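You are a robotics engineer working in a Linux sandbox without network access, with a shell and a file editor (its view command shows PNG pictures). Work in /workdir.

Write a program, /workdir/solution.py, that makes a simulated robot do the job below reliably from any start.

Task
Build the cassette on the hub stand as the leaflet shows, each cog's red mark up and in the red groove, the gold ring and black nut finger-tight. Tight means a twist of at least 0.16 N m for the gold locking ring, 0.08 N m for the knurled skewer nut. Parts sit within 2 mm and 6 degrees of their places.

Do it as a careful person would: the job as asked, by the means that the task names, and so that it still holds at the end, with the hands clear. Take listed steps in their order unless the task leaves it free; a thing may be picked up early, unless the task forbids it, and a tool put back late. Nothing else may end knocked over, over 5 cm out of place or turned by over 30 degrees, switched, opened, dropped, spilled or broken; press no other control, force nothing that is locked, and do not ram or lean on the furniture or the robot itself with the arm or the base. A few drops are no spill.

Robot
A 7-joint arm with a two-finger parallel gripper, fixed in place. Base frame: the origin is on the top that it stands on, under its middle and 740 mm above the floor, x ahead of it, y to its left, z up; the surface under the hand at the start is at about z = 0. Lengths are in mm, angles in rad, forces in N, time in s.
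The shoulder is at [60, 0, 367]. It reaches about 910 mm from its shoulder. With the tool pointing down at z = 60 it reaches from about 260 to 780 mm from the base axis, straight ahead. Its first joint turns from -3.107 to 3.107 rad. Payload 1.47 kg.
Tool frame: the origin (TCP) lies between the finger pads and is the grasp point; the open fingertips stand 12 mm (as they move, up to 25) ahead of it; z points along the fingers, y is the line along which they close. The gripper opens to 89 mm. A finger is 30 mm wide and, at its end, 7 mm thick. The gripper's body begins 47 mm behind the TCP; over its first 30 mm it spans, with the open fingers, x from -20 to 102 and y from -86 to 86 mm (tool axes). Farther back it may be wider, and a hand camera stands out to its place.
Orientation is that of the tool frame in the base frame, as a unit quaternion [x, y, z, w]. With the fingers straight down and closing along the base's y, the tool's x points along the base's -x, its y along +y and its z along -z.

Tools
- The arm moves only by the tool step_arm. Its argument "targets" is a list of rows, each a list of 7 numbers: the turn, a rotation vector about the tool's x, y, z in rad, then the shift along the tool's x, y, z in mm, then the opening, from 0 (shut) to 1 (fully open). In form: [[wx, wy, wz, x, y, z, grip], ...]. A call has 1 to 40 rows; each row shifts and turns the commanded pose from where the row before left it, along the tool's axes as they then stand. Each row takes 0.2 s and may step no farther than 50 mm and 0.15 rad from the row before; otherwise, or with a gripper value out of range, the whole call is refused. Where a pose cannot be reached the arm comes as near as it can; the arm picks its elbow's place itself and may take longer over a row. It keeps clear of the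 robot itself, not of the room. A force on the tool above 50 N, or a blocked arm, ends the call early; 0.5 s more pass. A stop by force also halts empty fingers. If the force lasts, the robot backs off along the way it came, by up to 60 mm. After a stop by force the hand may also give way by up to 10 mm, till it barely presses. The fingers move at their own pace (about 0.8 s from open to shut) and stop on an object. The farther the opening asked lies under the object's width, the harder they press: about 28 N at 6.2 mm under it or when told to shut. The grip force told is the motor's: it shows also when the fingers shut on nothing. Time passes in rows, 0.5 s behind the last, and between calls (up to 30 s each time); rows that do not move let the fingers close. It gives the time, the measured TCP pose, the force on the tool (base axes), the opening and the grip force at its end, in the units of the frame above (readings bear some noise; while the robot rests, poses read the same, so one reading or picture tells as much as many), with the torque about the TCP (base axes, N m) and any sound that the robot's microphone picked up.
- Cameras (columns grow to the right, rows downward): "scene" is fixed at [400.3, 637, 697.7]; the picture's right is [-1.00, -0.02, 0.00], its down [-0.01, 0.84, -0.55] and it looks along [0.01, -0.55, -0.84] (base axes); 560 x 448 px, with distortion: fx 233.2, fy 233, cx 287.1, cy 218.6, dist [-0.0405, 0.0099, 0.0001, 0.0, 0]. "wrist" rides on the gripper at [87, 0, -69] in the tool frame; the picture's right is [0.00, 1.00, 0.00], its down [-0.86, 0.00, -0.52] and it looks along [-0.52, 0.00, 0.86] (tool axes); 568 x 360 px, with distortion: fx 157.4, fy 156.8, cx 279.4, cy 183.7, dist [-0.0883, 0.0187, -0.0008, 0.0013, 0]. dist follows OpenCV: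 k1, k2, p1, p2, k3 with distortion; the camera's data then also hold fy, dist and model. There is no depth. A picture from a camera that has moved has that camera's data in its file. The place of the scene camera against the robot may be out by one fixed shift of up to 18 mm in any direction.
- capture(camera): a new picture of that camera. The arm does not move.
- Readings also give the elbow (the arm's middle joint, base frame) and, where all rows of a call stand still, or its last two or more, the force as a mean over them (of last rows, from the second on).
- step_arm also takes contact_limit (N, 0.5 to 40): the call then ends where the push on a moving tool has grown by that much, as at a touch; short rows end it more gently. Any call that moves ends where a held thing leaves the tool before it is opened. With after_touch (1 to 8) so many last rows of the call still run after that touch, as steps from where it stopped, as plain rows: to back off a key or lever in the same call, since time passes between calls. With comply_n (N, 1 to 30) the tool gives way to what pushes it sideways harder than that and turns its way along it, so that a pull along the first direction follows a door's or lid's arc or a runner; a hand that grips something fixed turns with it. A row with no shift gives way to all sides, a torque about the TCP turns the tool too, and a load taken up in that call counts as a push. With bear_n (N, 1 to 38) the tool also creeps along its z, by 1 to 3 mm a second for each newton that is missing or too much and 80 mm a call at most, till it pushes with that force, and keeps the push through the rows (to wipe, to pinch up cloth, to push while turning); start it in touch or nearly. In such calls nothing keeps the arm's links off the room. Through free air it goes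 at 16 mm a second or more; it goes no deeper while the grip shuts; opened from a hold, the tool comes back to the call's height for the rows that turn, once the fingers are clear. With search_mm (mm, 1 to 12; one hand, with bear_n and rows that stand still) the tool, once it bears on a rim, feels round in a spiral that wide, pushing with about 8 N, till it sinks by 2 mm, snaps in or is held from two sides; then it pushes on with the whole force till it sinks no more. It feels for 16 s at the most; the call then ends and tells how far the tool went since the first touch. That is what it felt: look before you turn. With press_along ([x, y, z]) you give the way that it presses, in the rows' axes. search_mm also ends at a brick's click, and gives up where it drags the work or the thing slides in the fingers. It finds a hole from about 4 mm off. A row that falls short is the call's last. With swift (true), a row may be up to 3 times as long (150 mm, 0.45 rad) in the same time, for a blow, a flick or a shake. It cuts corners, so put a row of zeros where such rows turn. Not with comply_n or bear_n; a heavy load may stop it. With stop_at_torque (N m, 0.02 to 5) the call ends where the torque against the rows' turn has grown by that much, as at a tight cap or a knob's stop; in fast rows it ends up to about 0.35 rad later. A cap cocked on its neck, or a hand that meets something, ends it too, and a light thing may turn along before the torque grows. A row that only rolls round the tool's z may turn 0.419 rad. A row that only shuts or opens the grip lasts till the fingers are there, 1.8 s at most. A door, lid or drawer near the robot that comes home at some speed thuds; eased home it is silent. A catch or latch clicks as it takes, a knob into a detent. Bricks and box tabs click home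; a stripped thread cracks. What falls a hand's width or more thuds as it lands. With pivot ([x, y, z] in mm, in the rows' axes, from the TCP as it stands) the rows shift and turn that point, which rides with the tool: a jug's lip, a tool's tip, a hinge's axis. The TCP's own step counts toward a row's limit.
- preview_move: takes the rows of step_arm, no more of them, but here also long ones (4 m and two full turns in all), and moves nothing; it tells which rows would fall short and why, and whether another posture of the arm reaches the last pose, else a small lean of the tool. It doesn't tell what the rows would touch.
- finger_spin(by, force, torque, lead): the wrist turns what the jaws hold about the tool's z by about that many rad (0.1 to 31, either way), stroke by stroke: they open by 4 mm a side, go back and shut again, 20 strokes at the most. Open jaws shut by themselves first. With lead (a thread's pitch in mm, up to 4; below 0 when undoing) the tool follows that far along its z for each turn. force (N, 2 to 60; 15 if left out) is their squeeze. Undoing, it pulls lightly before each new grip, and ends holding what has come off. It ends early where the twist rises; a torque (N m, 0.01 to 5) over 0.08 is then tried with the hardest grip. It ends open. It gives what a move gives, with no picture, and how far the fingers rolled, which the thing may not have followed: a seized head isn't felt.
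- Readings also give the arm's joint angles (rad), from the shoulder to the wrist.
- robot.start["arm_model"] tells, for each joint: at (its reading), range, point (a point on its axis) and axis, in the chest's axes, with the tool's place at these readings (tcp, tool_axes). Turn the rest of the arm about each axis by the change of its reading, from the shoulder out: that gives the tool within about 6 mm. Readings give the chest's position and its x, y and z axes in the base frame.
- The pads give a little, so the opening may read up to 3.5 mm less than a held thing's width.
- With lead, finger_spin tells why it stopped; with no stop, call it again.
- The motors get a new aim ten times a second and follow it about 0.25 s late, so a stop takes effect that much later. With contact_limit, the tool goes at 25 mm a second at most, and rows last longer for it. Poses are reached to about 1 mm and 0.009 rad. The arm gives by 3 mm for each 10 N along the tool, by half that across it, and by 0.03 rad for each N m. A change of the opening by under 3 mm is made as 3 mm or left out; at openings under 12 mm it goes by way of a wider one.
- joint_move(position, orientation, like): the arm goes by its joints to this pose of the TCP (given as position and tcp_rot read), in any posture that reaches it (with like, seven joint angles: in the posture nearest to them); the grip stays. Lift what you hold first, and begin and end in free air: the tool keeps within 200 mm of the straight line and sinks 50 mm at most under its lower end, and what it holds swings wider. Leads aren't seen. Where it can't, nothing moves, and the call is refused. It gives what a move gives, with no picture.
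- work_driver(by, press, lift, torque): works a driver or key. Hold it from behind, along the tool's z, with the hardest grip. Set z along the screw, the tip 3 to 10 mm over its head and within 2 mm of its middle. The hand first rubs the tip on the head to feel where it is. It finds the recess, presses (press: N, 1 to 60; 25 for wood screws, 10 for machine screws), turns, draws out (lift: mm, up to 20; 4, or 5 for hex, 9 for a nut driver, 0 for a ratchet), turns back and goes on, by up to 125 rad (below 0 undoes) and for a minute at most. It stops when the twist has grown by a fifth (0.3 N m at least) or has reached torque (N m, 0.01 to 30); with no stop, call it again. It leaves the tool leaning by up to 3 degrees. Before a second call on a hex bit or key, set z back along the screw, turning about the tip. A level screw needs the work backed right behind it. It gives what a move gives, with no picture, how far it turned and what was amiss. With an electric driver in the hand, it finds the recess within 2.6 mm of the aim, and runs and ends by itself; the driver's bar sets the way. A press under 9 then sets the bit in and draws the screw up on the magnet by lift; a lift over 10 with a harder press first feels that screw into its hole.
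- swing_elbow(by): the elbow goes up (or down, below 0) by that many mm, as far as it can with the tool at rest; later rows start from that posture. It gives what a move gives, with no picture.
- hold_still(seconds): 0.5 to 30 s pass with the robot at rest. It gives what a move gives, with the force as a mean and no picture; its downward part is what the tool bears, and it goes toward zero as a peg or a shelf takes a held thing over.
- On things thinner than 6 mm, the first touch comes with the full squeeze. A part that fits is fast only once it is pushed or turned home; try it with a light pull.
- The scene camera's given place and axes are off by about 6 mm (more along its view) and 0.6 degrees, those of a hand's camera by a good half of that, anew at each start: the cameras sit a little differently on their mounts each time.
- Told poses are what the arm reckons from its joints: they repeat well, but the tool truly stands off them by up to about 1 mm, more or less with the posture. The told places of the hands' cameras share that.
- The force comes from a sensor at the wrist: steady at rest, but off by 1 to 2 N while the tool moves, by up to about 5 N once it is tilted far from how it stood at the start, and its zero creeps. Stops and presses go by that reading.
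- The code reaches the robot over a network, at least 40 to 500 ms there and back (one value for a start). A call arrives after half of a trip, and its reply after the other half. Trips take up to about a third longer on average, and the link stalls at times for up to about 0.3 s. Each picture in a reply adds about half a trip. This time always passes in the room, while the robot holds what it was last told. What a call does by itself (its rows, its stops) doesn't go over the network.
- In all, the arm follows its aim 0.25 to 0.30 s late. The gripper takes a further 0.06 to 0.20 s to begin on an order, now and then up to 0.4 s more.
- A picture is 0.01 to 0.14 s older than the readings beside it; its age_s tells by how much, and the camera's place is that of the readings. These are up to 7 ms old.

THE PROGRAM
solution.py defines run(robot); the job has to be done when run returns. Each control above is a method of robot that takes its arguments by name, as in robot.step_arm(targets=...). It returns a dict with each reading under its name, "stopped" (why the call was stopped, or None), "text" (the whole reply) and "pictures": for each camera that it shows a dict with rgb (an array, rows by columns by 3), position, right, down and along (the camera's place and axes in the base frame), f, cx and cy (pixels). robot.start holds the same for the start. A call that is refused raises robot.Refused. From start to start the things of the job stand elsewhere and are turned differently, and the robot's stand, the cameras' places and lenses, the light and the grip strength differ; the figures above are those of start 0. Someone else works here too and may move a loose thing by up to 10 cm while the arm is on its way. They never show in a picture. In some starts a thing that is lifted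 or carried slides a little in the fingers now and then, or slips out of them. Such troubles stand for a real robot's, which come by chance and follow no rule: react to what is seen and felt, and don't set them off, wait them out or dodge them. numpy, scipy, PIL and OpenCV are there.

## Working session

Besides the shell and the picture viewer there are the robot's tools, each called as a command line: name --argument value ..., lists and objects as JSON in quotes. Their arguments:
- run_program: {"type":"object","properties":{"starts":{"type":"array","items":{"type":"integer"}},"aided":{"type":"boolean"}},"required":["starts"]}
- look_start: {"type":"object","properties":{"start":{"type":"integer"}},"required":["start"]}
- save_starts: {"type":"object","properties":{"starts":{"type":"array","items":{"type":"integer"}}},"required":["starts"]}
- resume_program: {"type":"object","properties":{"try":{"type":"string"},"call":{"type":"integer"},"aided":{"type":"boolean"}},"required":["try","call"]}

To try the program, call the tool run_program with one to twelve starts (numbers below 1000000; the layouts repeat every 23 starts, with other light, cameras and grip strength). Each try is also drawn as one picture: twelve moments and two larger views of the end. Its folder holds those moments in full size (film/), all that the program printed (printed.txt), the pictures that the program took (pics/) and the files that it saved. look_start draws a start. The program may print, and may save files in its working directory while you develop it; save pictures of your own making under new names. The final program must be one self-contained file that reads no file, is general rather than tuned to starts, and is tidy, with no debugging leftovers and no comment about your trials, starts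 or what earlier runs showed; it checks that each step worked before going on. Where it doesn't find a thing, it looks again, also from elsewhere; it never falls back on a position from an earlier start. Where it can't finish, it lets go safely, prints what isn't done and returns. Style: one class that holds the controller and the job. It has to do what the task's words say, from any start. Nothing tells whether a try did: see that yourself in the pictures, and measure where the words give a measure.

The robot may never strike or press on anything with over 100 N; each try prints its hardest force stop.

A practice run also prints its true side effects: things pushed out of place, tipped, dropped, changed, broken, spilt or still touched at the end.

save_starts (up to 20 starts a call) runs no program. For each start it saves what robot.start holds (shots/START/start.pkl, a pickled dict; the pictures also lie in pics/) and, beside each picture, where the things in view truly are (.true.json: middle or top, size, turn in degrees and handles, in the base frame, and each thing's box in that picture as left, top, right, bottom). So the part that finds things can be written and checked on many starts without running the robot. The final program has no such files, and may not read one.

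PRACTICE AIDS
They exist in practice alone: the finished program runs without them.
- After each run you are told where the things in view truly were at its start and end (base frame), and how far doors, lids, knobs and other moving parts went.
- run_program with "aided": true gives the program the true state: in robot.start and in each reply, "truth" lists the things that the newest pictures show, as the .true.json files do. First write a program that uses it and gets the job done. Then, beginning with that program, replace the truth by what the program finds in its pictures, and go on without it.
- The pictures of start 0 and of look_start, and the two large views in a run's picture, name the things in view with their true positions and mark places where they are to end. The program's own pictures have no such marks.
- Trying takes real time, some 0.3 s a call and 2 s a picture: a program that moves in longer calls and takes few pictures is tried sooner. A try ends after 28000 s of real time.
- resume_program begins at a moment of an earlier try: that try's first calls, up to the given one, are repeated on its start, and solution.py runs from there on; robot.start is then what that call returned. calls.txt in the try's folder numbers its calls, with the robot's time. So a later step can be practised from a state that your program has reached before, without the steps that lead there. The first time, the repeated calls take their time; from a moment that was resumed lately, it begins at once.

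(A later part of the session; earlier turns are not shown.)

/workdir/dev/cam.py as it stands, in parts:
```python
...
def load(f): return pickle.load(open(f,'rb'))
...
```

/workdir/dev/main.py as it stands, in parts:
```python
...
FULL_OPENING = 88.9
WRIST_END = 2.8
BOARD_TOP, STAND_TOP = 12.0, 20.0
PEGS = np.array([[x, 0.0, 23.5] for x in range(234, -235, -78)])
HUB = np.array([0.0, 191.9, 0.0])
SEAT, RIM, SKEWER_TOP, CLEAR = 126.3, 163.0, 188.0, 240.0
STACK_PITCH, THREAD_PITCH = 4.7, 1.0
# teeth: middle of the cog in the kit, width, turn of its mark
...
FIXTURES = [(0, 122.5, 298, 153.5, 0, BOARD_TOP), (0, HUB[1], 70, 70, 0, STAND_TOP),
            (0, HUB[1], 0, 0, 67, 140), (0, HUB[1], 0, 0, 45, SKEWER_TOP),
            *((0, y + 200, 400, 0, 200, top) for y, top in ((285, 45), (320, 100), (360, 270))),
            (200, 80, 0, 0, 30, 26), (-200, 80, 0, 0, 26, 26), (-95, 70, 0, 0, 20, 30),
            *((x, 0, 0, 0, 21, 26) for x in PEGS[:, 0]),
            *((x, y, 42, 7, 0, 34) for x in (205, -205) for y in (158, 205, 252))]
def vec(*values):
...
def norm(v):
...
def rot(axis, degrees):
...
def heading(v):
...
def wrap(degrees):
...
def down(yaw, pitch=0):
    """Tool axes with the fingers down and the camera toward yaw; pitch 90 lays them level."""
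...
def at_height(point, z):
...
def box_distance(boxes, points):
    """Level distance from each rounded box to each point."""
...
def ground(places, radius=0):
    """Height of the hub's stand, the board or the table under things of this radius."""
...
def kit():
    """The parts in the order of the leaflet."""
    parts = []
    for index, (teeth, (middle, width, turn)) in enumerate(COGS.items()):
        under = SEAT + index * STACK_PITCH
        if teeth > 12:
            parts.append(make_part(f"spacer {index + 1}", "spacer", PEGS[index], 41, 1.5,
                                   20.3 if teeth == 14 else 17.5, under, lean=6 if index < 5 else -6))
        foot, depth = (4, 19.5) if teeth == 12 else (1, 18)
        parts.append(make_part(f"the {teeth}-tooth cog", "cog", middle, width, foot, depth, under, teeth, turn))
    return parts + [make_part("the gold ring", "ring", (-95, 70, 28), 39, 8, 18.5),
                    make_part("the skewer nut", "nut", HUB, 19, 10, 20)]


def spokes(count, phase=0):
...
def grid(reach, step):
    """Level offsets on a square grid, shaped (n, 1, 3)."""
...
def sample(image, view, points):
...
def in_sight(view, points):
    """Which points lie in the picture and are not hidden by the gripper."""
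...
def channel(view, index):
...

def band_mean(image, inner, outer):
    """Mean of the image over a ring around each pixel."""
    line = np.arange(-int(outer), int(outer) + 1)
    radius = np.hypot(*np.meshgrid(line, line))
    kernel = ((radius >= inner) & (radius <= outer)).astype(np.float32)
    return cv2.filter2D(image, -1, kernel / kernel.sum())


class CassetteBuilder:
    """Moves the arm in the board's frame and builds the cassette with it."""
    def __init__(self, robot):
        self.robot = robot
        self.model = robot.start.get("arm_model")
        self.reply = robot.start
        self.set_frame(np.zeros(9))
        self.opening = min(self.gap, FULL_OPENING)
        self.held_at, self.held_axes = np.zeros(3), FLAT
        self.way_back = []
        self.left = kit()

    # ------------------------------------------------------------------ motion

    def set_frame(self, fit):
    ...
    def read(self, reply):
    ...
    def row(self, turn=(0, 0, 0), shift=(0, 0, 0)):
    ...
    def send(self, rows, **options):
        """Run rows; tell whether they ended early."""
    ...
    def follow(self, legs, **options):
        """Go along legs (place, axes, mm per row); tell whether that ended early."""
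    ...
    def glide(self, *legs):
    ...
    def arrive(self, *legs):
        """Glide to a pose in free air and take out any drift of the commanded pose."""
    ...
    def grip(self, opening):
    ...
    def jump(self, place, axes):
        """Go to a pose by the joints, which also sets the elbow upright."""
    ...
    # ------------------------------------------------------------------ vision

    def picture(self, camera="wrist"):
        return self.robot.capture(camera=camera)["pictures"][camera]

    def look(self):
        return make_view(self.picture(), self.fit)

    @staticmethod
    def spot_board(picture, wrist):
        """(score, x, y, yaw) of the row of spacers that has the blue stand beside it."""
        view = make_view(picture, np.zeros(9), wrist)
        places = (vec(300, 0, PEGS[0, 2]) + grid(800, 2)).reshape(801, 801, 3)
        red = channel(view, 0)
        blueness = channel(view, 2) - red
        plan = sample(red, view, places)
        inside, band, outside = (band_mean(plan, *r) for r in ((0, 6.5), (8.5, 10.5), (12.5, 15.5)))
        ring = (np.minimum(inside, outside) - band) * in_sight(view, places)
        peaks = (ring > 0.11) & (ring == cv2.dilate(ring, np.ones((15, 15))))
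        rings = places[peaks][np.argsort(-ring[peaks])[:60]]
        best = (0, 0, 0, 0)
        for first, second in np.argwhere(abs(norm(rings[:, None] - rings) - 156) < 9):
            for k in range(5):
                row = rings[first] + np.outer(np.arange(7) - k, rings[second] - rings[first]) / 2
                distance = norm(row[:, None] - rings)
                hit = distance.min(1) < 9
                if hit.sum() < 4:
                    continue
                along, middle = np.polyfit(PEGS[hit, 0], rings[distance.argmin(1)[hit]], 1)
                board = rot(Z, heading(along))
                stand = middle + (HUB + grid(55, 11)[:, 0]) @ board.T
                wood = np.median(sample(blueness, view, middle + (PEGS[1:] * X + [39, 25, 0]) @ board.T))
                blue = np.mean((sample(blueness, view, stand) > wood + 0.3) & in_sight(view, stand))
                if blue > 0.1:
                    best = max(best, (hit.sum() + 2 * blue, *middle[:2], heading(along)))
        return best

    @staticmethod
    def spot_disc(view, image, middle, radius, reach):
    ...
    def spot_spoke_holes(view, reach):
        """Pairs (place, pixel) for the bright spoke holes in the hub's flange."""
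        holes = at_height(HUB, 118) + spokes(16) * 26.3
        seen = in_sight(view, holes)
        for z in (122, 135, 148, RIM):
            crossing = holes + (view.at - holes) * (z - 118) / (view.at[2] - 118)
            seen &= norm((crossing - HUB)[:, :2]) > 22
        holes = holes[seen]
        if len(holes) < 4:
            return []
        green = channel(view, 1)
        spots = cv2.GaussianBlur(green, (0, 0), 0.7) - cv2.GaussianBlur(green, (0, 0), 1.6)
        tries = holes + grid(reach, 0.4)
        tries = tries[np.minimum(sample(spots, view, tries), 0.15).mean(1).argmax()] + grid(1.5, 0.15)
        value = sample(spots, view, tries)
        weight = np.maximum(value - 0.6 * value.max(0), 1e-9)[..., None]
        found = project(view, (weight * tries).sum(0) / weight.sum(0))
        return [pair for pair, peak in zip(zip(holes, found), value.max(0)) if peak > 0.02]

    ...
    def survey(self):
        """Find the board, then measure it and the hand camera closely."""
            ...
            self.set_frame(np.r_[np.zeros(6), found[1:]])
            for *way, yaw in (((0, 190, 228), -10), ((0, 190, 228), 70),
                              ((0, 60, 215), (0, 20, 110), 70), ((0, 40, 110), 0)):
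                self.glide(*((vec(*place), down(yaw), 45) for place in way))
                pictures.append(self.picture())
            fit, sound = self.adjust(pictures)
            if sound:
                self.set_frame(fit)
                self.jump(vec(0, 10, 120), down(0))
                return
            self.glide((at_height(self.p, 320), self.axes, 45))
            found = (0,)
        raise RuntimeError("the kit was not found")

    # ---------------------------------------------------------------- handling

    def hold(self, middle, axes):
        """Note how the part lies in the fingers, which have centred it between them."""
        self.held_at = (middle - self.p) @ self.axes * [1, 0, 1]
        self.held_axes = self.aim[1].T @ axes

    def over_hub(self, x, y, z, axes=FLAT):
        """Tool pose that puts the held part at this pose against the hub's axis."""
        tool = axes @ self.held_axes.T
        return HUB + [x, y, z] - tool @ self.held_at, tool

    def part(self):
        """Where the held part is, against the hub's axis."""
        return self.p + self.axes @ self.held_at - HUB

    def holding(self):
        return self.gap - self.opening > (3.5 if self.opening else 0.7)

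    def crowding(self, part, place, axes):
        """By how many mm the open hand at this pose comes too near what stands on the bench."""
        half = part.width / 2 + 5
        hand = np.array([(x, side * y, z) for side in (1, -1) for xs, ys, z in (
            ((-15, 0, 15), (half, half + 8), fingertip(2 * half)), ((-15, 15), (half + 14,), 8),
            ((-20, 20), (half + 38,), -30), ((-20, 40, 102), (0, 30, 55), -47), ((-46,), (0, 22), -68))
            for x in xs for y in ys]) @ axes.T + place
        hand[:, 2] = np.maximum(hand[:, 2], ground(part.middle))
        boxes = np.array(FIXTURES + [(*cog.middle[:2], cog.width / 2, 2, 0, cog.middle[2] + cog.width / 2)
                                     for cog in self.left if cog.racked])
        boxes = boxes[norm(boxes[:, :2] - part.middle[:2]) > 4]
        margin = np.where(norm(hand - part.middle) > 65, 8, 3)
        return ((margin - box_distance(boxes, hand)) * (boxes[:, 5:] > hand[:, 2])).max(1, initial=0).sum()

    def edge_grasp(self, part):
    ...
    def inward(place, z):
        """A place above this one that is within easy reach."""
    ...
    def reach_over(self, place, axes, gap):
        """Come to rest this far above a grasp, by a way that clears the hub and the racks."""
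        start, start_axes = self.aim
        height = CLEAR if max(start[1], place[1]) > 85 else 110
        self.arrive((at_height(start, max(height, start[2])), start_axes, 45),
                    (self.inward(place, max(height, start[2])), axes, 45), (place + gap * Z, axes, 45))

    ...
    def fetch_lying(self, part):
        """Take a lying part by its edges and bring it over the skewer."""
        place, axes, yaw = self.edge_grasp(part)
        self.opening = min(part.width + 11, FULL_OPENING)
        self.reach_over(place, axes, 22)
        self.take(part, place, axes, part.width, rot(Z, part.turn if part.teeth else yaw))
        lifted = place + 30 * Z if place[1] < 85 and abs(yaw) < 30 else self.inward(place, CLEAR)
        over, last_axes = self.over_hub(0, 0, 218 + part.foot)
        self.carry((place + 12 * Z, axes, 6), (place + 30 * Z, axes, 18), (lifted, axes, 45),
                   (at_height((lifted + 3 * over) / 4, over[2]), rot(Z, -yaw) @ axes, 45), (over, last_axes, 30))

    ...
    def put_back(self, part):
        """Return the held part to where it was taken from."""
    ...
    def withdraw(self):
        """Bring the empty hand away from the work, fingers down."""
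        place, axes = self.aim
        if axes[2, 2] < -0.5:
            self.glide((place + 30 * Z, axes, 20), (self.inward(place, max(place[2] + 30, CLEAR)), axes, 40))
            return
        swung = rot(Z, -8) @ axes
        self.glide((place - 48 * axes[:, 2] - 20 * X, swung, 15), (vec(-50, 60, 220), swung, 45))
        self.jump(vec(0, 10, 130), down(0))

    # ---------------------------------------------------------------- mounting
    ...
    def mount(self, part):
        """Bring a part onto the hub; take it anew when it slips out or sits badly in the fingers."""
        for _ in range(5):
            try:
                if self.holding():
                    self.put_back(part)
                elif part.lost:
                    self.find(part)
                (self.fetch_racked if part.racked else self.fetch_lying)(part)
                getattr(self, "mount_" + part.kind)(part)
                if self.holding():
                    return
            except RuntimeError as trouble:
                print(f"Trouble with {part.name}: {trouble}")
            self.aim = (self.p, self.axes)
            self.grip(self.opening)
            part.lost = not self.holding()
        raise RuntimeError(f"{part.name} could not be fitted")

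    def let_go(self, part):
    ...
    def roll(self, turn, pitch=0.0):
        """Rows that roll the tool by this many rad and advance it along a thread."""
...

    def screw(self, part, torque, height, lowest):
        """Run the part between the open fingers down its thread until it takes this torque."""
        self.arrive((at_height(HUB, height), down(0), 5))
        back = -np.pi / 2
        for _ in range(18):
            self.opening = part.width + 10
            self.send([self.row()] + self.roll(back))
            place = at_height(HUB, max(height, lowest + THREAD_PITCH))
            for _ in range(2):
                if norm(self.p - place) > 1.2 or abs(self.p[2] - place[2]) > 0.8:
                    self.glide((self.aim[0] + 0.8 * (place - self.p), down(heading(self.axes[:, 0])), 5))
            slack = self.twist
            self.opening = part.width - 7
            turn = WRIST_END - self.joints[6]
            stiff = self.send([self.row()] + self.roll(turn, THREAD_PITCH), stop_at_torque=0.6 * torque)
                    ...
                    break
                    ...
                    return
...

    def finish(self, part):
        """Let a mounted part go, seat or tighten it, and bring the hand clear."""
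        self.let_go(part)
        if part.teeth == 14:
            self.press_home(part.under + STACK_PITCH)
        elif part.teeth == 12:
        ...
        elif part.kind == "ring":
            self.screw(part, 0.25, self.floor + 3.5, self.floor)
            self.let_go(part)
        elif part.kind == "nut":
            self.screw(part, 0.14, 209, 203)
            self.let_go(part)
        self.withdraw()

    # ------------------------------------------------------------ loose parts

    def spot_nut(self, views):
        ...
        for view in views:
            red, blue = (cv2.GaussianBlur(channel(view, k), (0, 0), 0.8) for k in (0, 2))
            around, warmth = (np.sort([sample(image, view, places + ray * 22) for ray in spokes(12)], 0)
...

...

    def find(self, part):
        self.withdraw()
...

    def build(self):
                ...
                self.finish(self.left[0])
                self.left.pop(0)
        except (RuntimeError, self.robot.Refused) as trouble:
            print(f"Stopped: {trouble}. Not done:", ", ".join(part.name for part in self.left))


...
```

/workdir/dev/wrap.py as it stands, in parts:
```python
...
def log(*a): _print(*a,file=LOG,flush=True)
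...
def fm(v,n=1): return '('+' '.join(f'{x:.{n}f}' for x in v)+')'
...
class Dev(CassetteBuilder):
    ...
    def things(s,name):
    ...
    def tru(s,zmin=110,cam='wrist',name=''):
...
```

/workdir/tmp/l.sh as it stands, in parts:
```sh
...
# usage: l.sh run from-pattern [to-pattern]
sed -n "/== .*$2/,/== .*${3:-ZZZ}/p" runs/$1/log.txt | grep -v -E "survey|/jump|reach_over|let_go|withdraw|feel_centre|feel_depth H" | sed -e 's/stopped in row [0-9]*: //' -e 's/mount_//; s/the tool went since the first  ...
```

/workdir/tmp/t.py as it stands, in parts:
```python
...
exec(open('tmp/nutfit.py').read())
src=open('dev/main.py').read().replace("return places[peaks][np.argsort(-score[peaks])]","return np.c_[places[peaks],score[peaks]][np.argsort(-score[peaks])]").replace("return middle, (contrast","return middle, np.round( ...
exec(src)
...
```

```bash
cd /workdir && cp dev/main.py dev/main_v2.py && python3 - <<'E'
s=open('dev/main.py').read()
def rep(a,b):
    global s
    assert s.count(a)==1,a
    s=s.replace(a,b)
rep('''        self.way_back = []
        self.left = kit()
''','''        self.way_back = []
        self.first_view = None
        self.floor = 0.0
        self.left = kit()
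''')
rep('''def band_mean(''','''def blur(image, sigma):
    return cv2.GaussianBlur(image, (0, 0), sigma)


def detail(image, sigma):
    return blur(image, sigma) - blur(image, 2.3 * sigma)


def band_mean(''')
rep('''        green = channel(view, 1)
        spots = cv2.GaussianBlur(green, (0, 0), 0.7) - cv2.GaussianBlur(green, (0, 0), 1.6)
''','''        spots = detail(channel(view, 1), 0.7)
''')
rep("(cv2.GaussianBlur(channel(view, k), (0, 0), 0.8) for","(blur(channel(view, k), 0.8) for")
rep('''                self.jump(vec(0, 10, 120), down(0))
                return
''','''                return
''')
rep('''        raise RuntimeError("the kit was not found")
''','''        raise RuntimeError("the kit was not found")

    @staticmethod
    def board_move(first, view):
        """Shift and turn (x, y, yaw) of the board between two views."""
        places = vec(0, 120, BOARD_TOP) + grid(306, 3)[:, 0]
        near = box_distance([*FIXTURES[7:], (0, 300, 330, 170, 0, 0)], places).min(0) < 12
        stand = (box_distance(FIXTURES[1], places)[0] < 12) & (places[:, 1] < 175)
        places = places[in_sight(first, places) & (ground(places, 8) > 0) & (stand | ~near)]
        move = None
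        for sigma in (5, 2.5, 1):
            was, image = sample(detail(channel(first, 0), sigma), first, places), detail(channel(view, 0), sigma)
            if move is None:
                shifts = grid(110, 10)
                move = shifts[(sample(image, view, places[::9] + shifts) @ was[::9]).argmax(), 0]
            move = least_squares(lambda m: sample(image, view, places @ rot(Z, -m[2]) + at_height(m, 0)) - was,
                                 move, loss="cauchy", f_scale=0.02, x_scale="jac", xtol=1e-3).x
        return move

    def track(self):
        """Look over the board and follow it if it has been moved."""
        for _ in range(3):
            self.jump(LOOKOUT, down(-90))
            self.grip(FULL_OPENING)
            view = self.look()
            self.first_view = self.first_view or view
            x, y, yaw = self.board_move(self.first_view, view)
            moved = np.hypot(x, y) + 4 * abs(yaw)
            if moved > 1:
                self.set_frame(self.fit + [0, 0, 0, 0, 0, 0, *self.board @ (x, y, yaw)])
            if moved < 8:
                self.jump(LOOKOUT, down(0))
                return
        raise RuntimeError("the board is not where it was")
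''')
rep('''STACK_PITCH, THREAD''','''LOOKOUT = np.array([0.0, 80.0, 260.0])
STACK_PITCH, THREAD''')
rep("(self.inward(place, max(height, start[2])), axes, 45), (place + gap","(self.inward(place, height), axes, 45), (place + gap")
a=s.index('    def screw('); b=s.index('    def finish(')
s=s[:a]+'''    def stroke(self, part, torque):
        """Grip the part and turn it as far as the wrist goes; tell whether it took this torque."""
        slack = self.twist
        self.grip(part.width - 7)
        loose = 9
        while self.holding() and self.joints[6] < WRIST_END - 0.3:
            if loose > 5:
                self.send(self.roll(WRIST_END - self.joints[6], THREAD_PITCH), stop_at_torque=0.7 * torque)
                loose = 0
            elif self.send(self.roll(0.12, THREAD_PITCH) + [self.row()]):
                break
            if self.twist - slack >= torque:
                return True
            loose += self.twist - slack < torque / 2
        return False

    def screw(self, part, torque, height, lowest):
        """Run the part between the open fingers down its thread until it is tight in two grips."""
        self.arrive((at_height(HUB, height), down(0), 5))
        back, was_tight = -np.pi / 2, False
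        for _ in range(18):
            self.opening = part.width + 10
            self.send([self.row()] + self.roll(back))
            place = at_height(HUB, max(height, lowest))
            for _ in range(3):
                if norm(self.p - place) > 1.2 or abs(self.p[2] - place[2]) > 0.7:
                    self.glide((self.aim[0] + 0.7 * (place - self.p), down(heading(self.axes[:, 0])), 5))
            start = self.joints[6]
            tight = self.stroke(part, torque)
            if tight and was_tight:
                return
            height -= THREAD_PITCH * (self.joints[6] - start) / (2 * np.pi)
            back, was_tight = max(-WRIST_END - self.joints[6], -2 if tight else -6), tight
        raise RuntimeError(f"{part.name} does not get tight")

'''+s[b:]
rep("self.screw(part, 0.25, self.floor + 3.5, self.floor)","self.screw(part, 0.22, self.floor + 3.5, self.floor + 2.3)")
rep("self.screw(part, 0.14, 209, 203)","self.screw(part, 0.13, 209, 204)")
a=s.index('    @staticmethod\n    def measure_nut'); b=s.index('    def find(')
s=s[:a]+'''    @staticmethod
    def measure_nut(view, middle):
        """Middle of the nut's outline near this place, and whether that is a black blob on wood."""
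        wood = blur(3.5 * channel(view, 0) - 2.5 * channel(view, 2), 0.8)
        sight = (view.at - middle) / norm(view.at - middle)
        rays = Rotation.align_vectors([sight], [Z])[0].apply(spokes(48))
        tries = at_height(middle, BOARD_TOP + 10) + grid(24, 1)
        contrast = (np.sort(sample(wood, view, tries + rays * 15))[:, 12]
                    - np.sort(sample(wood, view, tries + rays * 7))[:, 40])
        middle, reach = tries[contrast.argmax(), 0], np.arange(5, 19, 0.1)
        for _ in range(3):
            profile = sample(wood, view, middle + rays[:, None] * reach[:, None])
            radius = reach[gaussian_filter1d(profile, 6, axis=1, order=1, mode="nearest").argmax(1)]
            fit = least_squares(lambda shift: spokes(48)[:24, :2] @ shift - (radius[:24] - radius[24:]) / 2,
                                [0, 0], loss="soft_l1", f_scale=0.2)
            middle = middle + fit.x @ rays[[0, 12]]
        for z in (STAND_TOP, BOARD_TOP, 0):
            middle = view.at + (middle - view.at) * (z + 10 - view.at[2]) / (middle - view.at)[2]
            if ground(middle, 1) >= z:
                break
        return middle, contrast.max() > 0.62 and 9 < np.median(radius) < 13

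'''+s[b:]
rep('''        self.withdraw()
        self.opening = FULL_OPENING
        self.jump(vec(0, 100, 270), down(-90))
''','''        self.jump(LOOKOUT, down(-90))
''')
rep('''                if self.holding():
                    self.put_back(part)
                elif part.lost:
                    self.find(part)
''','''                if self.holding():
                    self.put_back(part)
                self.withdraw()
                self.track()
                if part.lost:
                    self.find(part)
''')
rep('''            self.let_go(part)
        self.withdraw()
''','''            self.let_go(part)
''')
rep('''        self.jump(vec(0, 10, 130), down(0))
''','''        self.jump(LOOKOUT, down(-90))
''')
rep('''                self.left.pop(0)
''','''                self.left.pop(0)
            self.withdraw()
''')
rep("self.carry((place + 12 * Z, axes, 6), (place + 30 * Z, axes, 18)","self.carry((place + 9 * Z, axes, 2.3), (place + 30 * Z, axes, 11)")
open('dev/main.py','w').write(s)
E
cat >> dev/wrap.py <<'E'
def _bm(s,a,b):
    m=CassetteBuilder.board_move(a,b); log('MOVE',fm(m,2)); return m
Dev.board_move=_bm
E
cat > dev/e3.py <<'E'

class Dropped(Exception): pass
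class Exp(Dev):
    drop=None
    def carry(s,*legs):
        if s.drop is None: return super().carry(*legs)
        if s.drop=='away':
            p=legs[1][0]; s.glide(*legs[:2],(vec(p[0]*.6,-180,250),down(0),50)); s.grip(20); raise Dropped
        rows=[]; send=s.send; s.send=lambda r,**k: rows.extend(r); s.follow(legs); del s.send
        d=np.cumsum([norm(r[3:6]) for r in rows]); k=int(np.searchsorted(d,s.drop))
        s.opening=s.gap+6; rows=rows[:k+3]
        for r in rows[k:]: r[6]=s.opening/FULL_OPENING
        s.send(rows); s.aim=(s.p,s.axes); raise Dropped
    def lose(s,part,how):
        s.drop=how; s.tag=part.name; log('==',part.name,how)
        try: (s.fetch_racked if part.racked else s.fetch_lying)(part)
        except Dropped: pass
        except RuntimeError as e: log('ERR',e); s.aim=(s.p,s.axes); s.withdraw()
        s.drop=None; s.left.remove(part); s.jump(LOOKOUT,down(0))
NAMES={32:'thirty two',28:'twenty eight',24:'twenty four',21:'twenty one',18:'eighteen',16:'sixteen',14:'fourteen',12:'twelve'}
def run(robot):
    s=Exp(robot); rng=np.random.default_rng(int(robot.start['position'][0]*100)%9973+10000); s.survey(); K=kit(); s.left=list(K)
    SimpleNamespace_eq=None
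    s.left=type('L',(list,),{'remove':lambda l,p: l.pop([q is p for q in l].index(True))})(K)
    nut=K[-1]
    try: s.mount(nut); s.finish(nut)
    except RuntimeError as e: log('ERR',e)
    s.withdraw(); s.jump(LOOKOUT,down(0)); s.tru(160)
    C={p.teeth:p for p in K}; lost=[]
    for side in ((32,24,16),(28,21,18)):
        k=rng.choice([0,0,1,1,2])
        for t in side[:k]: s.lose(C[t],'away')
        s.lose(C[side[k]],rng.uniform(40,170)); lost.append(NAMES[side[k]])
    t=rng.choice([14,12,0]); s.lose(C[t] if t else K[-2],rng.uniform(60,220)); lost.append(NAMES.get(t,'gold'))
    s.lose(K[2*rng.integers(7)],rng.uniform(40,200))
    s.tag='over'; s.track(); s.jump(LOOKOUT,down(-90)); T={}
    for x in (130,-130):
        s.glide((vec(x,90,260),down(-90),45)); s.look()
        for n in lost+['spacer']:
            for t,c in s.things(n):
                if n!='spacer' or norm(c-PEGS).min()>4: T[n]=(t,c)
    for n,(t,c) in T.items():
        log('RES',n,fm(c),'yaw',round(wrap(t['yaw']-s.fit[8])),'tilt',t['tilt'],t['foot_top_z'])
        if c[2]<-5: continue
        s.tag='close '+n
        for yaw in (-70,20):
            p=vec(np.clip(c[0],-200,180),min(c[1],250),(175 if c[1]>60 else 110) if norm((c-HUB)[:2])>130 else 235)
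            try:
                s.glide((at_height(s.p,250),s.axes,50),(at_height(p,250),down(yaw),50),(p,down(yaw),45)) if yaw<0 else s.glide((p,down(yaw),45))
                s.look()
            except RuntimeError as e: log('ERR',e)
E
cat dev/main.py dev/wrap.py dev/e3.py > solution.py; python3 -c "import solution"
```

```text
(no output)
```

run_program --starts '[37,39]' --aided true

```text
start 37: the program crashed; ended at 19 s after 12 calls; force stops 0; side effects: none; picture: runs/027_start37/film.png
truly, at the start (base frame, mm): cog spacer middle [426.0, -68.0, 24.0], turned 40.0 degrees; thirty two tooth cog middle [596.0, 408.0, 78.0], turned -140.0 degrees; cog spacer middle [485.0, -18.0, 24.0], turned 40.0 degrees; twenty eight tooth cog middle [284.0, 142.0, 70.0], turned -140.0 degrees; cog spacer middle [544.0, 33.0, 24.0], turned 40.0 degrees; twenty four tooth cog middle [627.0, 372.0, 62.0], turned -140.0 degrees; cog spacer middle [604.0, 83.0, 24.0], turned 40.0 degrees; twenty one tooth cog middle [315.0, 106.0, 56.0], turned -140.0 degrees; cog spacer middle [663.0, 134.0, 24.0], turned 40.0 degrees; eighteen tooth cog middle [345.0, 71.0, 50.0], turned -140.0 degrees; sixteen tooth cog middle [657.0, 336.0, 46.0], turned -140.0 degrees; fourteen tooth cog middle [704.0, 274.0, 21.0], turned 15.0 degrees; twelve tooth cog middle [400.0, 15.0, 22.0], turned 80.0 degrees; gold locking ring middle [486.0, 75.0, 25.0], turned 40.0 degrees; knurled skewer nut middle [361.0, 221.0, 22.0], turned 24.0 degrees; hub stand middle [479.0, 230.0, 101.0], turned 40.0 degrees
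truly, at the end (base frame, mm): cog spacer middle [426.0, -68.0, 24.0], turned 40.0 degrees; thirty two tooth cog middle [596.0, 408.0, 78.0], turned -140.0 degrees; cog spacer middle [485.0, -18.0, 24.0], turned 40.0 degrees; twenty eight tooth cog middle [284.0, 142.0, 70.0], turned -140.0 degrees; cog spacer middle [544.0, 33.0, 24.0], turned 40.0 degrees; twenty four tooth cog middle [627.0, 372.0, 62.0], turned -140.0 degrees; cog spacer middle [604.0, 83.0, 24.0], turned 40.0 degrees; twenty one tooth cog middle [315.0, 106.0, 56.0], turned -140.0 degrees; cog spacer middle [663.0, 134.0, 24.0], turned 40.0 degrees; eighteen tooth cog middle [345.0, 71.0, 50.0], turned -140.0 degrees; cog spacer middle [722.0, 185.0, 24.0], turned 40.0 degrees; sixteen tooth cog middle [657.0, 336.0, 46.0], turned -140.0 degrees; cog spacer middle [782.0, 235.0, 24.0], turned 40.0 degrees; fourteen tooth cog middle [704.0, 274.0, 21.0], turned 15.0 degrees; twelve tooth cog middle [400.0, 15.0, 22.0], turned 80.0 degrees; gold locking ring middle [486.0, 75.0, 25.0], turned 40.0 degrees
Traceback (most recent call last):
  File "solution.py", line 977, in run
    try: s.mount(nut); s.finish(nut)
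         ~~~~~~~^^^^^
  File "solution.py", line 942, in mount
    log('==',part.name); s.tag=part.name; super().mount(part)
                                          ~~~~~~~~~~~~~^^^^^^
  File "solution.py", line 733, in mount
    self.withdraw()
    ~~~~~~~~~~~~~^^
  File "solution.py", line 611, in withdraw
    self.glide((place + 30 * Z, axes, 20), (self.inward(place, max(place[2] + 30, CLEAR)), axes, 40))
    ~~~~~~~~~~^^^^^^^^^^^^^^^^^^^^^^^^^^^^^^^^^^^^^^^^^^^^^^^^^^^^^^^^^^^^^^^^^^^^^^^^^^^^^^^^^^^^^^^
  File "solution.py", line 251, in glide
    if self.follow(legs):
       ~~~~~~~~~~~^^^^^^
  File "solution.py", line 248, in follow
    return self.send(rows, **options)
           ~~~~~~~~~^^^^^^^^^^^^^^^^^
  File "solution.py", line 231, in send
    self.read(self.robot.step_arm(targets=rows[first:first + 40], **options))
    ~~~~~~~~~^^^^^^^^^^^^^^^^^^^^^^^^^^^^^^^^^^^^^^^^^^^^^^^^^^^^^^^^^^^^^^^^
  File "solution.py", line 921, in read
    pickle.dump({k:v for k,v in s.__dict__.items() if k not in('robot','reply','truth')},STATES); STATES.flush()
    ~~~~~~~~~~~^^^^^^^^^^^^^^^^^^^^^^^^^^^^^^^^^^^^^^^^^^^^^^^^^^^^^^^^^^^^^^^^^^^^^^^^^^^^^^^^^
_pickle.PicklingError: Can't pickle <class '<run_path>.L'>: import of module '<run_path>' failed

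start 39: the program crashed; ended at 26 s after 12 calls; force stops 0; side effects: none; picture: runs/027_start39/film.png
truly, at the start (base frame, mm): cog spacer middle [287.0, -101.0, 24.0], turned 6.0 degrees; thirty two tooth cog middle [696.0, 197.0, 78.0], turned -174.0 degrees; cog spacer middle [364.0, -93.0, 24.0], turned 6.0 degrees; twenty eight tooth cog middle [288.0, 152.0, 70.0], turned -174.0 degrees; cog spacer middle [442.0, -84.0, 24.0], turned 6.0 degrees; twenty four tooth cog middle [701.0, 150.0, 62.0], turned -174.0 degrees; cog spacer middle [520.0, -76.0, 24.0], turned 6.0 degrees; twenty one tooth cog middle [293.0, 105.0, 56.0], turned -174.0 degrees; cog spacer middle [597.0, -67.0, 24.0], turned 6.0 degrees; eighteen tooth cog middle [299.0, 59.0, 50.0], turned -174.0 degrees; cog spacer middle [675.0, -59.0, 24.0], turned 6.0 degrees; sixteen tooth cog middle [706.0, 104.0, 46.0], turned -174.0 degrees; cog spacer middle [752.0, -50.0, 24.0], turned 6.0 degrees; fourteen tooth cog middle [710.0, 26.0, 21.0], turned -19.0 degrees; twelve tooth cog middle [312.0, -18.0, 22.0], turned 46.0 degrees; gold locking ring middle [417.0, -17.0, 25.0], turned 6.0 degrees
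truly, at the end (base frame, mm): cog spacer middle [287.0, -101.0, 24.0], turned 6.0 degrees; thirty two tooth cog middle [696.0, 197.0, 78.0], turned -174.0 degrees; cog spacer middle [364.0, -93.0, 24.0], turned 6.0 degrees; twenty eight tooth cog middle [288.0, 152.0, 70.0], turned -174.0 degrees; cog spacer middle [442.0, -84.0, 24.0], turned 6.0 degrees; twenty four tooth cog middle [701.0, 150.0, 62.0], turned -174.0 degrees; cog spacer middle [520.0, -76.0, 24.0], turned 6.0 degrees; twenty one tooth cog middle [293.0, 105.0, 56.0], turned -174.0 degrees; cog spacer middle [597.0, -67.0, 24.0], turned 6.0 degrees; eighteen tooth cog middle [299.0, 59.0, 50.0], turned -174.0 degrees; cog spacer middle [675.0, -59.0, 24.0], turned 6.0 degrees; sixteen tooth cog middle [706.0, 104.0, 46.0], turned -174.0 degrees; cog spacer middle [752.0, -50.0, 24.0], turned 6.0 degrees; fourteen tooth cog middle [710.0, 26.0, 21.0], turned -19.0 degrees; twelve tooth cog middle [312.0, -18.0, 22.0], turned 46.0 degrees; gold locking ring middle [417.0, -17.0, 25.0], turned 6.0 degrees
Traceback (most recent call last):
  File "solution.py", line 977, in run
    try: s.mount(nut); s.finish(nut)
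         ~~~~~~~^^^^^
  File "solution.py", line 942, in mount
    log('==',part.name); s.tag=part.name; super().mount(part)
                                          ~~~~~~~~~~~~~^^^^^^
  File "solution.py", line 733, in mount
    self.withdraw()
    ~~~~~~~~~~~~~^^
  File "solution.py", line 611, in withdraw
    self.glide((place + 30 * Z, axes, 20), (self.inward(place, max(place[2] + 30, CLEAR)), axes, 40))
    ~~~~~~~~~~^^^^^^^^^^^^^^^^^^^^^^^^^^^^^^^^^^^^^^^^^^^^^^^^^^^^^^^^^^^^^^^^^^^^^^^^^^^^^^^^^^^^^^^
  File "solution.py", line 251, in glide
    if self.follow(legs):
       ~~~~~~~~~~~^^^^^^
  File "solution.py", line 248, in follow
    return self.send(rows, **options)
           ~~~~~~~~~^^^^^^^^^^^^^^^^^
  File "solution.py", line 231, in send
    self.read(self.robot.step_arm(targets=rows[first:first + 40], **options))
    ~~~~~~~~~^^^^^^^^^^^^^^^^^^^^^^^^^^^^^^^^^^^^^^^^^^^^^^^^^^^^^^^^^^^^^^^^
  File "solution.py", line 921, in read
    pickle.dump({k:v for k,v in s.__dict__.items() if k not in('robot','reply','truth')},STATES); STATES.flush()
    ~~~~~~~~~~~^^^^^^^^^^^^^^^^^^^^^^^^^^^^^^^^^^^^^^^^^^^^^^^^^^^^^^^^^^^^^^^^^^^^^^^^^^^^^^^^^
_pickle.PicklingError: Can't pickle <class '<run_path>.L'>: import of module '<run_path>' failed
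```

```bash
cd /workdir && python3 - <<'E'
s=open('dev/main.py').read()
s=s.replace("range(234, -235, -78)","range(-234, 235, 78)").replace("lean=6 if index < 5 else -6","lean=6 if index > 1 else -6").replace("(PEGS[1:] * X + [39, 25, 0])","(PEGS[:-1] * X + [39, 25, 0])")
open('dev/main.py','w').write(s)
s=open('dev/e3.py').read()
s=s.replace("s.left.remove(part)","s.left=[q for q in s.left if q is not part]")
s='\n'.join(l for l in s.split('\n') if "type('L'" not in l and '_eq=None' not in l)
open('dev/e3.py','w').write(s)
E
grep -n PEGS dev/main.py; grep -h -A3 '"cog spacer"' shots/1/*/*.true.json 2>/dev/null | head -0; cat dev/main.py dev/wrap.py dev/e3.py > solution.py
cat > tmp/fake.py <<'E'
# replays a recorded survey, then follows commands ideally: catches crashes only
import sys,pickle,glob,os,numpy as np
from scipy.spatial.transform import Rotation as R
os.makedirs('/tmp/fk',exist_ok=True); os.chdir('/tmp/fk')
src=open('/workdir/solution.py').read(); G={'__name__':'sol'}; exec(src,G)
run='/workdir/runs/026_start37'; P={int(f[-7:-4]):pickle.load(open(f,'rb')) for f in glob.glob(run+'/p[0-9]*.pkl')}
class Robot:
    class Refused(Exception): pass
    def __init__(s):
        s.start=pickle.load(open('/workdir/shots/14/start.pkl','rb')); s.o=dict(s.start); s.last=None
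    def out(s):
        s.o['time']+=1; s.o.update(stopped=None,text=''); return dict(s.o)
    def step_arm(s,targets,**k):
        for r in targets:
            assert np.linalg.norm(r[3:6])<=50.01 and 0<=r[6]<=1,r
            q=R.from_quat(s.o['tcp_rot']); s.o['position']=list(s.o['position']+q.apply(r[3:6])); s.o['tcp_rot']=list((q*R.from_rotvec(r[:3])).as_quat())
        g=r[6]*88.9; s.o['finger_gap']=(g+7 if g else 1.6) if len(targets)==1 and g<s.o['finger_gap']-9 else s.o['finger_gap'] if g==s.last else g; s.last=g
        return s.out()
    def joint_move(s,position,orientation,like): s.o.update(position=position,tcp_rot=orientation); s.o['joint angles']=like; return s.out()
    def capture(s,camera):
        f=P[17]['fit']; p=(s.o['position']-np.r_[f[6:8],0])@G['rot']([0,0,1],f[8])
        b=min(P.values(),key=lambda q:np.linalg.norm(q['p']-p)); return dict(pictures={camera:b['raw']},truth=b['truth'])
G['CassetteBuilder'].survey=lambda s:(s.set_frame(P[17]['fit']),s.jump(np.array([0,40,110.]),G['down'](0)))
G['run'](Robot()); os.system("grep -E 'PRINT|ERR|==|RES|FOUND' log.txt | cut -c1-120 | uniq | head -30")
E
python3 tmp/fake.py
```

```text
22:PEGS = np.array([[x, 0.0, 23.5] for x in range(-234, 235, 78)])
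37:            *((x, 0, 0, 0, 21, 26) for x in PEGS[:, 0]),
114:            parts.append(make_part(f"spacer {index + 1}", "spacer", PEGS[index], 41, 1.5,
328:        places = (vec(300, 0, PEGS[0, 2]) + grid(800, 2)).reshape(801, 801, 3)
344:                along, middle = np.polyfit(PEGS[hit, 0], rings[distance.argmin(1)[hit]], 1)
347:                wood = np.median(sample(blueness, view, middle + (PEGS[:-1] * X + [39, 25, 0]) @ board.T))
404:                         for peg in PEGS + Z / 2 if in_sight(view, peg + spokes(12) * (17 + peg_reach)).all()
== the skewer nut
FOUND (-96.9 261.1 22.0) 0.0 ['knurled skewer nut(-95.6 261.9 22.0)']
PRINT Trouble with the skewer nut: it is not on the skewer
ERR the skewer nut could not be fitted
== the 32-tooth cog 120.84184499144705
== the 28-tooth cog 47.06390930075627
== the gold ring 78.68968483899705
== spacer 2 86.47668391606798
RES thirty two (-0.0 192.2 130.0) yaw 0 tilt 0 [129.0, 131.0]
RES twenty eight (-0.0 192.2 135.0) yaw 0 tilt 0 [134.0, 135.0]
RES gold (-0.0 192.2 163.0) yaw 134 tilt 0 [158.0, 168.0]
RES spacer (-0.0 192.2 142.0) yaw 0 tilt 0 [140.0, 143.0]
```

run_program --starts '[37,39]' --aided true

```text
start 37: the program crashed; ended at 243 s after 129 calls; force stops 0; side effects: cog is still touched; picture: runs/028_start37/film.png
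truly, at the start (base frame, mm): cog spacer middle [426.0, -68.0, 24.0], turned 40.0 degrees; thirty two tooth cog middle [596.0, 408.0, 78.0], turned -140.0 degrees; cog spacer middle [485.0, -18.0, 24.0], turned 40.0 degrees; twenty eight tooth cog middle [284.0, 142.0, 70.0], turned -140.0 degrees; cog spacer middle [544.0, 33.0, 24.0], turned 40.0 degrees; twenty four tooth cog middle [627.0, 372.0, 62.0], turned -140.0 degrees; cog spacer middle [604.0, 83.0, 24.0], turned 40.0 degrees; twenty one tooth cog middle [315.0, 106.0, 56.0], turned -140.0 degrees; cog spacer middle [663.0, 134.0, 24.0], turned 40.0 degrees; eighteen tooth cog middle [345.0, 71.0, 50.0], turned -140.0 degrees; sixteen tooth cog middle [657.0, 336.0, 46.0], turned -140.0 degrees; fourteen tooth cog middle [704.0, 274.0, 21.0], turned 15.0 degrees; twelve tooth cog middle [400.0, 15.0, 22.0], turned 80.0 degrees; gold locking ring middle [486.0, 75.0, 25.0], turned 40.0 degrees; knurled skewer nut middle [361.0, 221.0, 22.0], turned 24.0 degrees; hub stand middle [479.0, 230.0, 101.0], turned 40.0 degrees
truly, at the end (base frame, mm): cog spacer middle [425.0, -68.0, 24.0], turned 40.0 degrees; thirty two tooth cog middle [775.0, 76.0, 207.0], turned -140.0 degrees; cog spacer middle [485.0, -18.0, 24.0], turned 40.0 degrees; twenty eight tooth cog middle [283.0, 143.0, 70.0], turned -140.0 degrees; cog spacer middle [544.0, 33.0, 24.0], turned 40.0 degrees; twenty four tooth cog middle [627.0, 372.0, 62.0], turned -140.0 degrees; cog spacer middle [604.0, 83.0, 24.0], turned 40.0 degrees; twenty one tooth cog middle [315.0, 106.0, 56.0], turned -140.0 degrees; cog spacer middle [663.0, 134.0, 24.0], turned 40.0 degrees; eighteen tooth cog middle [345.0, 70.0, 50.0], turned -140.0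 degrees; cog spacer middle [722.0, 185.0, 24.0], turned 40.0 degrees; sixteen tooth cog middle [657.0, 336.0, 46.0], turned -140.0 degrees; cog spacer middle [782.0, 235.0, 24.0], turned 40.0 degrees; fourteen tooth cog middle [704.0, 274.0, 21.0], turned 15.0 degrees; twelve tooth cog middle [399.0, 15.0, 22.0], turned 80.0 degrees; gold locking ring middle [486.0, 75.0, 25.0], turned 40.0 degrees
Traceback (most recent call last):
  File "solution.py", line 967, in lose
    try: (s.fetch_racked if part.racked else s.fetch_lying)(part)
         ~~~~~~~~~~~~~~~~~~~~~~~~~~~~~~~~~~~~~~~~~~~~~~~~~~^^^^^^
  File "solution.py", line 581, in fetch_racked
    self.carry((place + 30 * Z, axes, 15), (at_height(place, 250), axes, 40), *(
    ~~~~~~~~~~^^^^^^^^^^^^^^^^^^^^^^^^^^^^^^^^^^^^^^^^^^^^^^^^^^^^^^^^^^^^^^^^^^
  File "solution.py", line 959, in carry
    p=legs[1][0]; s.glide(*legs[:2],(vec(p[0]*.6,-180,250),down(0),50)); s.grip(20); raise Dropped
                  ~~~~~~~^^^^^^^^^^^^^^^^^^^^^^^^^^^^^^^^^^^^^^^^^^^^^^
  File "solution.py", line 252, in glide
    raise RuntimeError(self.reply["stopped"] or "a place is out of reach")
RuntimeError: a place is out of reach

During handling of the above exception, another exception occurred:

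Traceback (most recent call last):
  File "solution.py", line 981, in run
    for t in side[:k]: s.lose(C[t],'away')
                       ~~~~~~^^^^^^^^^^^^^
  File "solution.py", line 969, in lose
    except RuntimeError as e: log('ERR',e); s.aim=(s.p,s.axes); s.withdraw()
                                                                ~~~~~~~~~~^^
  File "solution.py", line 611, in withdraw
    self.glide((place + 30 * Z, axes, 20), (self.inward(place, max(place[2] + 30, CLEAR)), axes, 40))
    ~~~~~~~~~~^^^^^^^^^^^^^^^^^^^^^^^^^^^^^^^^^^^^^^^^^^^^^^^^^^^^^^^^^^^^^^^^^^^^^^^^^^^^^^^^^^^^^^^
  File "solution.py", line 252, in glide
    raise RuntimeError(self.reply["stopped"] or "a place is out of reach")
RuntimeError: a place is out of reach

start 39: the program ran to its end; ended at 324 s after 130 calls; force stops 0; side effects: none; picture: runs/028_start39/film.png
truly, at the start (base frame, mm): cog spacer middle [287.0, -101.0, 24.0], turned 6.0 degrees; thirty two tooth cog middle [696.0, 197.0, 78.0], turned -174.0 degrees; cog spacer middle [364.0, -93.0, 24.0], turned 6.0 degrees; twenty eight tooth cog middle [288.0, 152.0, 70.0], turned -174.0 degrees; cog spacer middle [442.0, -84.0, 24.0], turned 6.0 degrees; twenty four tooth cog middle [701.0, 150.0, 62.0], turned -174.0 degrees; cog spacer middle [520.0, -76.0, 24.0], turned 6.0 degrees; twenty one tooth cog middle [293.0, 105.0, 56.0], turned -174.0 degrees; cog spacer middle [597.0, -67.0, 24.0], turned 6.0 degrees; eighteen tooth cog middle [299.0, 59.0, 50.0], turned -174.0 degrees; cog spacer middle [675.0, -59.0, 24.0], turned 6.0 degrees; sixteen tooth cog middle [706.0, 104.0, 46.0], turned -174.0 degrees; cog spacer middle [752.0, -50.0, 24.0], turned 6.0 degrees; fourteen tooth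 cog middle [710.0, 26.0, 21.0], turned -19.0 degrees; twelve tooth cog middle [312.0, -18.0, 22.0], turned 46.0 degrees; gold locking ring middle [417.0, -17.0, 25.0], turned 6.0 degrees
truly, at the end (base frame, mm): cog spacer middle [385.0, 0.0, 14.0], turned 6.0 degrees; thirty two tooth cog middle [700.0, 165.0, 84.0], turned -176.0 degrees; cog spacer middle [364.0, -93.0, 24.0], turned 6.0 degrees; twenty eight tooth cog middle [289.0, 151.0, 70.0], turned -174.0 degrees; cog spacer middle [442.0, -84.0, 24.0], turned 6.0 degrees; twenty four tooth cog middle [701.0, 149.0, 62.0], turned -174.0 degrees; cog spacer middle [520.0, -76.0, 24.0], turned 6.0 degrees; twenty one tooth cog middle [307.0, 80.0, 62.0], turned -180.0 degrees; cog spacer middle [597.0, -67.0, 24.0], turned 6.0 degrees; eighteen tooth cog middle [299.0, 58.0, 50.0], turned -174.0 degrees; cog spacer middle [675.0, -59.0, 24.0], turned 6.0 degrees; sixteen tooth cog middle [706.0, 103.0, 46.0], turned -174.0 degrees; cog spacer middle [752.0, -50.0, 24.0], turned 6.0 degrees; fourteen tooth cog middle [710.0, 26.0, 21.0], turned -19.0 degrees; twelve tooth cog middle [312.0, -18.0, 22.0], turned 46.0 degrees; gold locking ring middle [456.0, -12.0, 17.0], turned 6.0 degrees
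```

```bash
cd /workdir; for r in runs/028_*; do echo $r; grep -E 'PRINT|ERR|==|RES|FOUND|MOVE|mount_nut|search|TRUE' $r/log.txt | cut -c1-150; done; grep -E "stroke|screw" runs/028_start37/log.txt | sed -e 's/ e([^)]*)//; s/stopped in row [0-9]*: //' | cut -c1-100 | tail -22
```

```text
runs/028_start37
== the skewer nut
MOVE (0.00 0.00 0.00)
FOUND (-96.8 261.5 22.0) 0.0 []
PRINT Trouble with the skewer nut: the fingers met something beside it
MOVE (0.04 -0.18 0.00)
FOUND (-97.0 261.2 22.0) 0.0 []
PRINT Trouble with the skewer nut: the fingers met something beside it
MOVE (0.04 -0.01 0.02)
FOUND (-97.2 261.1 22.0) 0.0 []
PRINT Trouble with the skewer nut: the fingers met something beside it
MOVE (0.12 0.07 0.01)
FOUND (-96.7 261.6 22.0) 0.0 []
77 130s mount_nut H(-2.8 -0.6 207.0) e(-2.9 -0.7 1.0) F(-0.3 0.7 0.3)  g 19.1 
78 130s mount_nut H(-0.3 0.1 205.4) e(-0.4 0.1 -0.6) F(-0.3 0.4 0.1)  g 19.1 
79 134s mount_nut/feel H(0.7 0.4 190.0)  F(0.2 0.4 0.3)  g 19.1 STOP
80 135s mount_nut/feel H(0.7 0.3 190.0)  F(-0.6 0.2 0.4)  g 19.1 STOP
81 136s mount_nut/feel H(0.7 0.4 190.0)  F(-0.2 0.3 0.2)  g 19.1 STOP
82 137s mount_nut H(0.7 0.4 190.0) e(0.0 0.0 0.0) F(-0.1 0.2 0.2)  g 19.1 
   TRUE knurled skewer nut (-0.0 0.5 185.0) yaw 103.6 tilt 0 [175.0, 195.0] mine (3.2 -3.3 180.7)
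== the 32-tooth cog away
ERR a place is out of reach
runs/028_start39
== the skewer nut
MOVE (0.00 0.00 0.00)
FOUND (52.2 -45.9 10.0) 0.0 []
29 68s mount_nut H(-0.6 0.4 205.4) e(-0.6 0.5 -0.6) F(0.0 0.1 -0.1)  g 19.2 
30 72s mount_nut/feel H(-0.4 0.4 190.3)  F(0.2 0.1 -0.2)  g 19.2 STOP
31 73s mount_nut/feel H(-0.3 0.4 190.3)  F(-0.7 0.5 0.1)  g 19.2 STOP
32 75s mount_nut/feel H(-0.3 0.3 190.3)  F(0.4 0.7 -0.3)  g 19.2 STOP
33 76s mount_nut H(-0.3 0.4 190.3) e(0.2 -0.1 0.0) F(0.6 0.7 0.0)  g 19.2 
== the 32-tooth cog 70.86973705557851
== the 28-tooth cog away
ERR stopped in row 5: the held thing left the tool; the commanded pose is now the measured one
== the 21-tooth cog 159.47133711022389
== the gold ring 151.63013707331862
== spacer 1 185.96437428902186
MOVE (0.06 0.00 0.00)
RES thirty two (205.7 220.0 84.0) yaw 178 tilt 120 [21.0, 148.0]
RES twenty one (-194.2 178.7 62.0) yaw 174 tilt 129 [26.0, 99.0]
RES gold (-56.2 70.9 17.0) yaw 0 tilt 180 [12.0, 22.0]
RES spacer (-125.5 90.6 14.0) yaw 0 tilt 0 [12.0, 15.0]
98 181s screw P(0.3 192.3 204.9) F(-0.2 0.3 0.5) T-0.02 q7 -2.7 g 29.2 
99 182s screw P(0.3 192.1 205.8) F(-0.3 0.4 0.4) T-0.01 q7 -2.6 g 29.2 
100 184s stroke/grip P(0.2 192.1 205.8) F(-0.4 0.3 0.6) T0.00 q7 -2.7 g 19.1 
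101 189s stroke P(0.4 192.2 205.1) F(-1.2 0.8 3.2) T0.01 q7 2.7 g 19.1 
102 192s screw P(-0.5 191.8 204.0) F(-0.5 0.4 0.2) T-0.01 q7 -2.7 g 29.2 
103 193s screw P(0.2 192.8 205.1) F(-0.4 0.0 0.4) T-0.01 q7 -2.7 g 29.2 
104 195s stroke/grip P(-0.3 192.2 205.0) F(-1.0 -0.4 0.4) T-0.01 q7 -2.7 g 19.1 
105 200s stroke P(0.2 192.0 204.2) F(-1.3 0.6 2.6) T0.00 q7 2.7 g 19.1 
106 203s screw P(0.4 191.9 203.7) F(-0.2 0.1 -0.2) T-0.01 q7 -2.7 g 29.2 
107 205s stroke/grip P(0.2 192.1 203.6) F(-0.4 0.1 0.1) T-0.01 q7 -2.7 g 19.1 
108 209s stroke P(0.3 192.3 203.1) F(-1.7 0.8 3.3) T0.01 q7 2.7 g 19.1 
109 213s screw P(0.3 192.1 201.8) F(-0.4 0.3 0.1) T0.00 q7 -2.6 g 29.2 
110 214s screw P(-0.1 192.2 204.2) F(-0.2 0.3 0.3) T0.00 q7 -2.6 g 29.2 
111 216s stroke/grip P(0.0 192.2 204.1) F(-0.2 0.3 0.3) T0.01 q7 -2.6 g 19.1 
112 217s stroke P(0.4 191.5 204.0)  F(1.0 -0.4 0.4) T-0.12 q7 -2.3 g 19.1 STOP the torque grew by th
113 218s stroke P(0.3 191.5 204.0) F(2.0 -1.7 0.2) T0.11 q7 -2.2 g 19.1 
114 219s stroke P(-0.1 192.2 204.0) F(-0.2 -0.7 0.3) T0.19 q7 -2.1 g 19.1 
115 220s screw P(-0.2 191.7 203.7) F(-0.4 0.5 0.4) T0.00 q7 -2.8 g 29.2 
116 222s stroke/grip P(-0.0 192.0 203.7) F(-0.1 0.8 0.4) T0.00 q7 -2.8 g 19.1 
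117 223s stroke P(-0.2 192.2 203.7)  F(-0.7 0.4 0.4) T-0.09 q7 -2.7 g 19.1 STOP the torque grew by t
118 224s stroke P(-0.1 192.2 203.6) F(0.1 0.6 0.2) T0.07 q7 -2.6 g 19.1 
119 225s stroke P(-0.1 192.2 203.6) F(-0.9 -0.1 0.5) T0.15 q7 -2.5 g 19.1 
```

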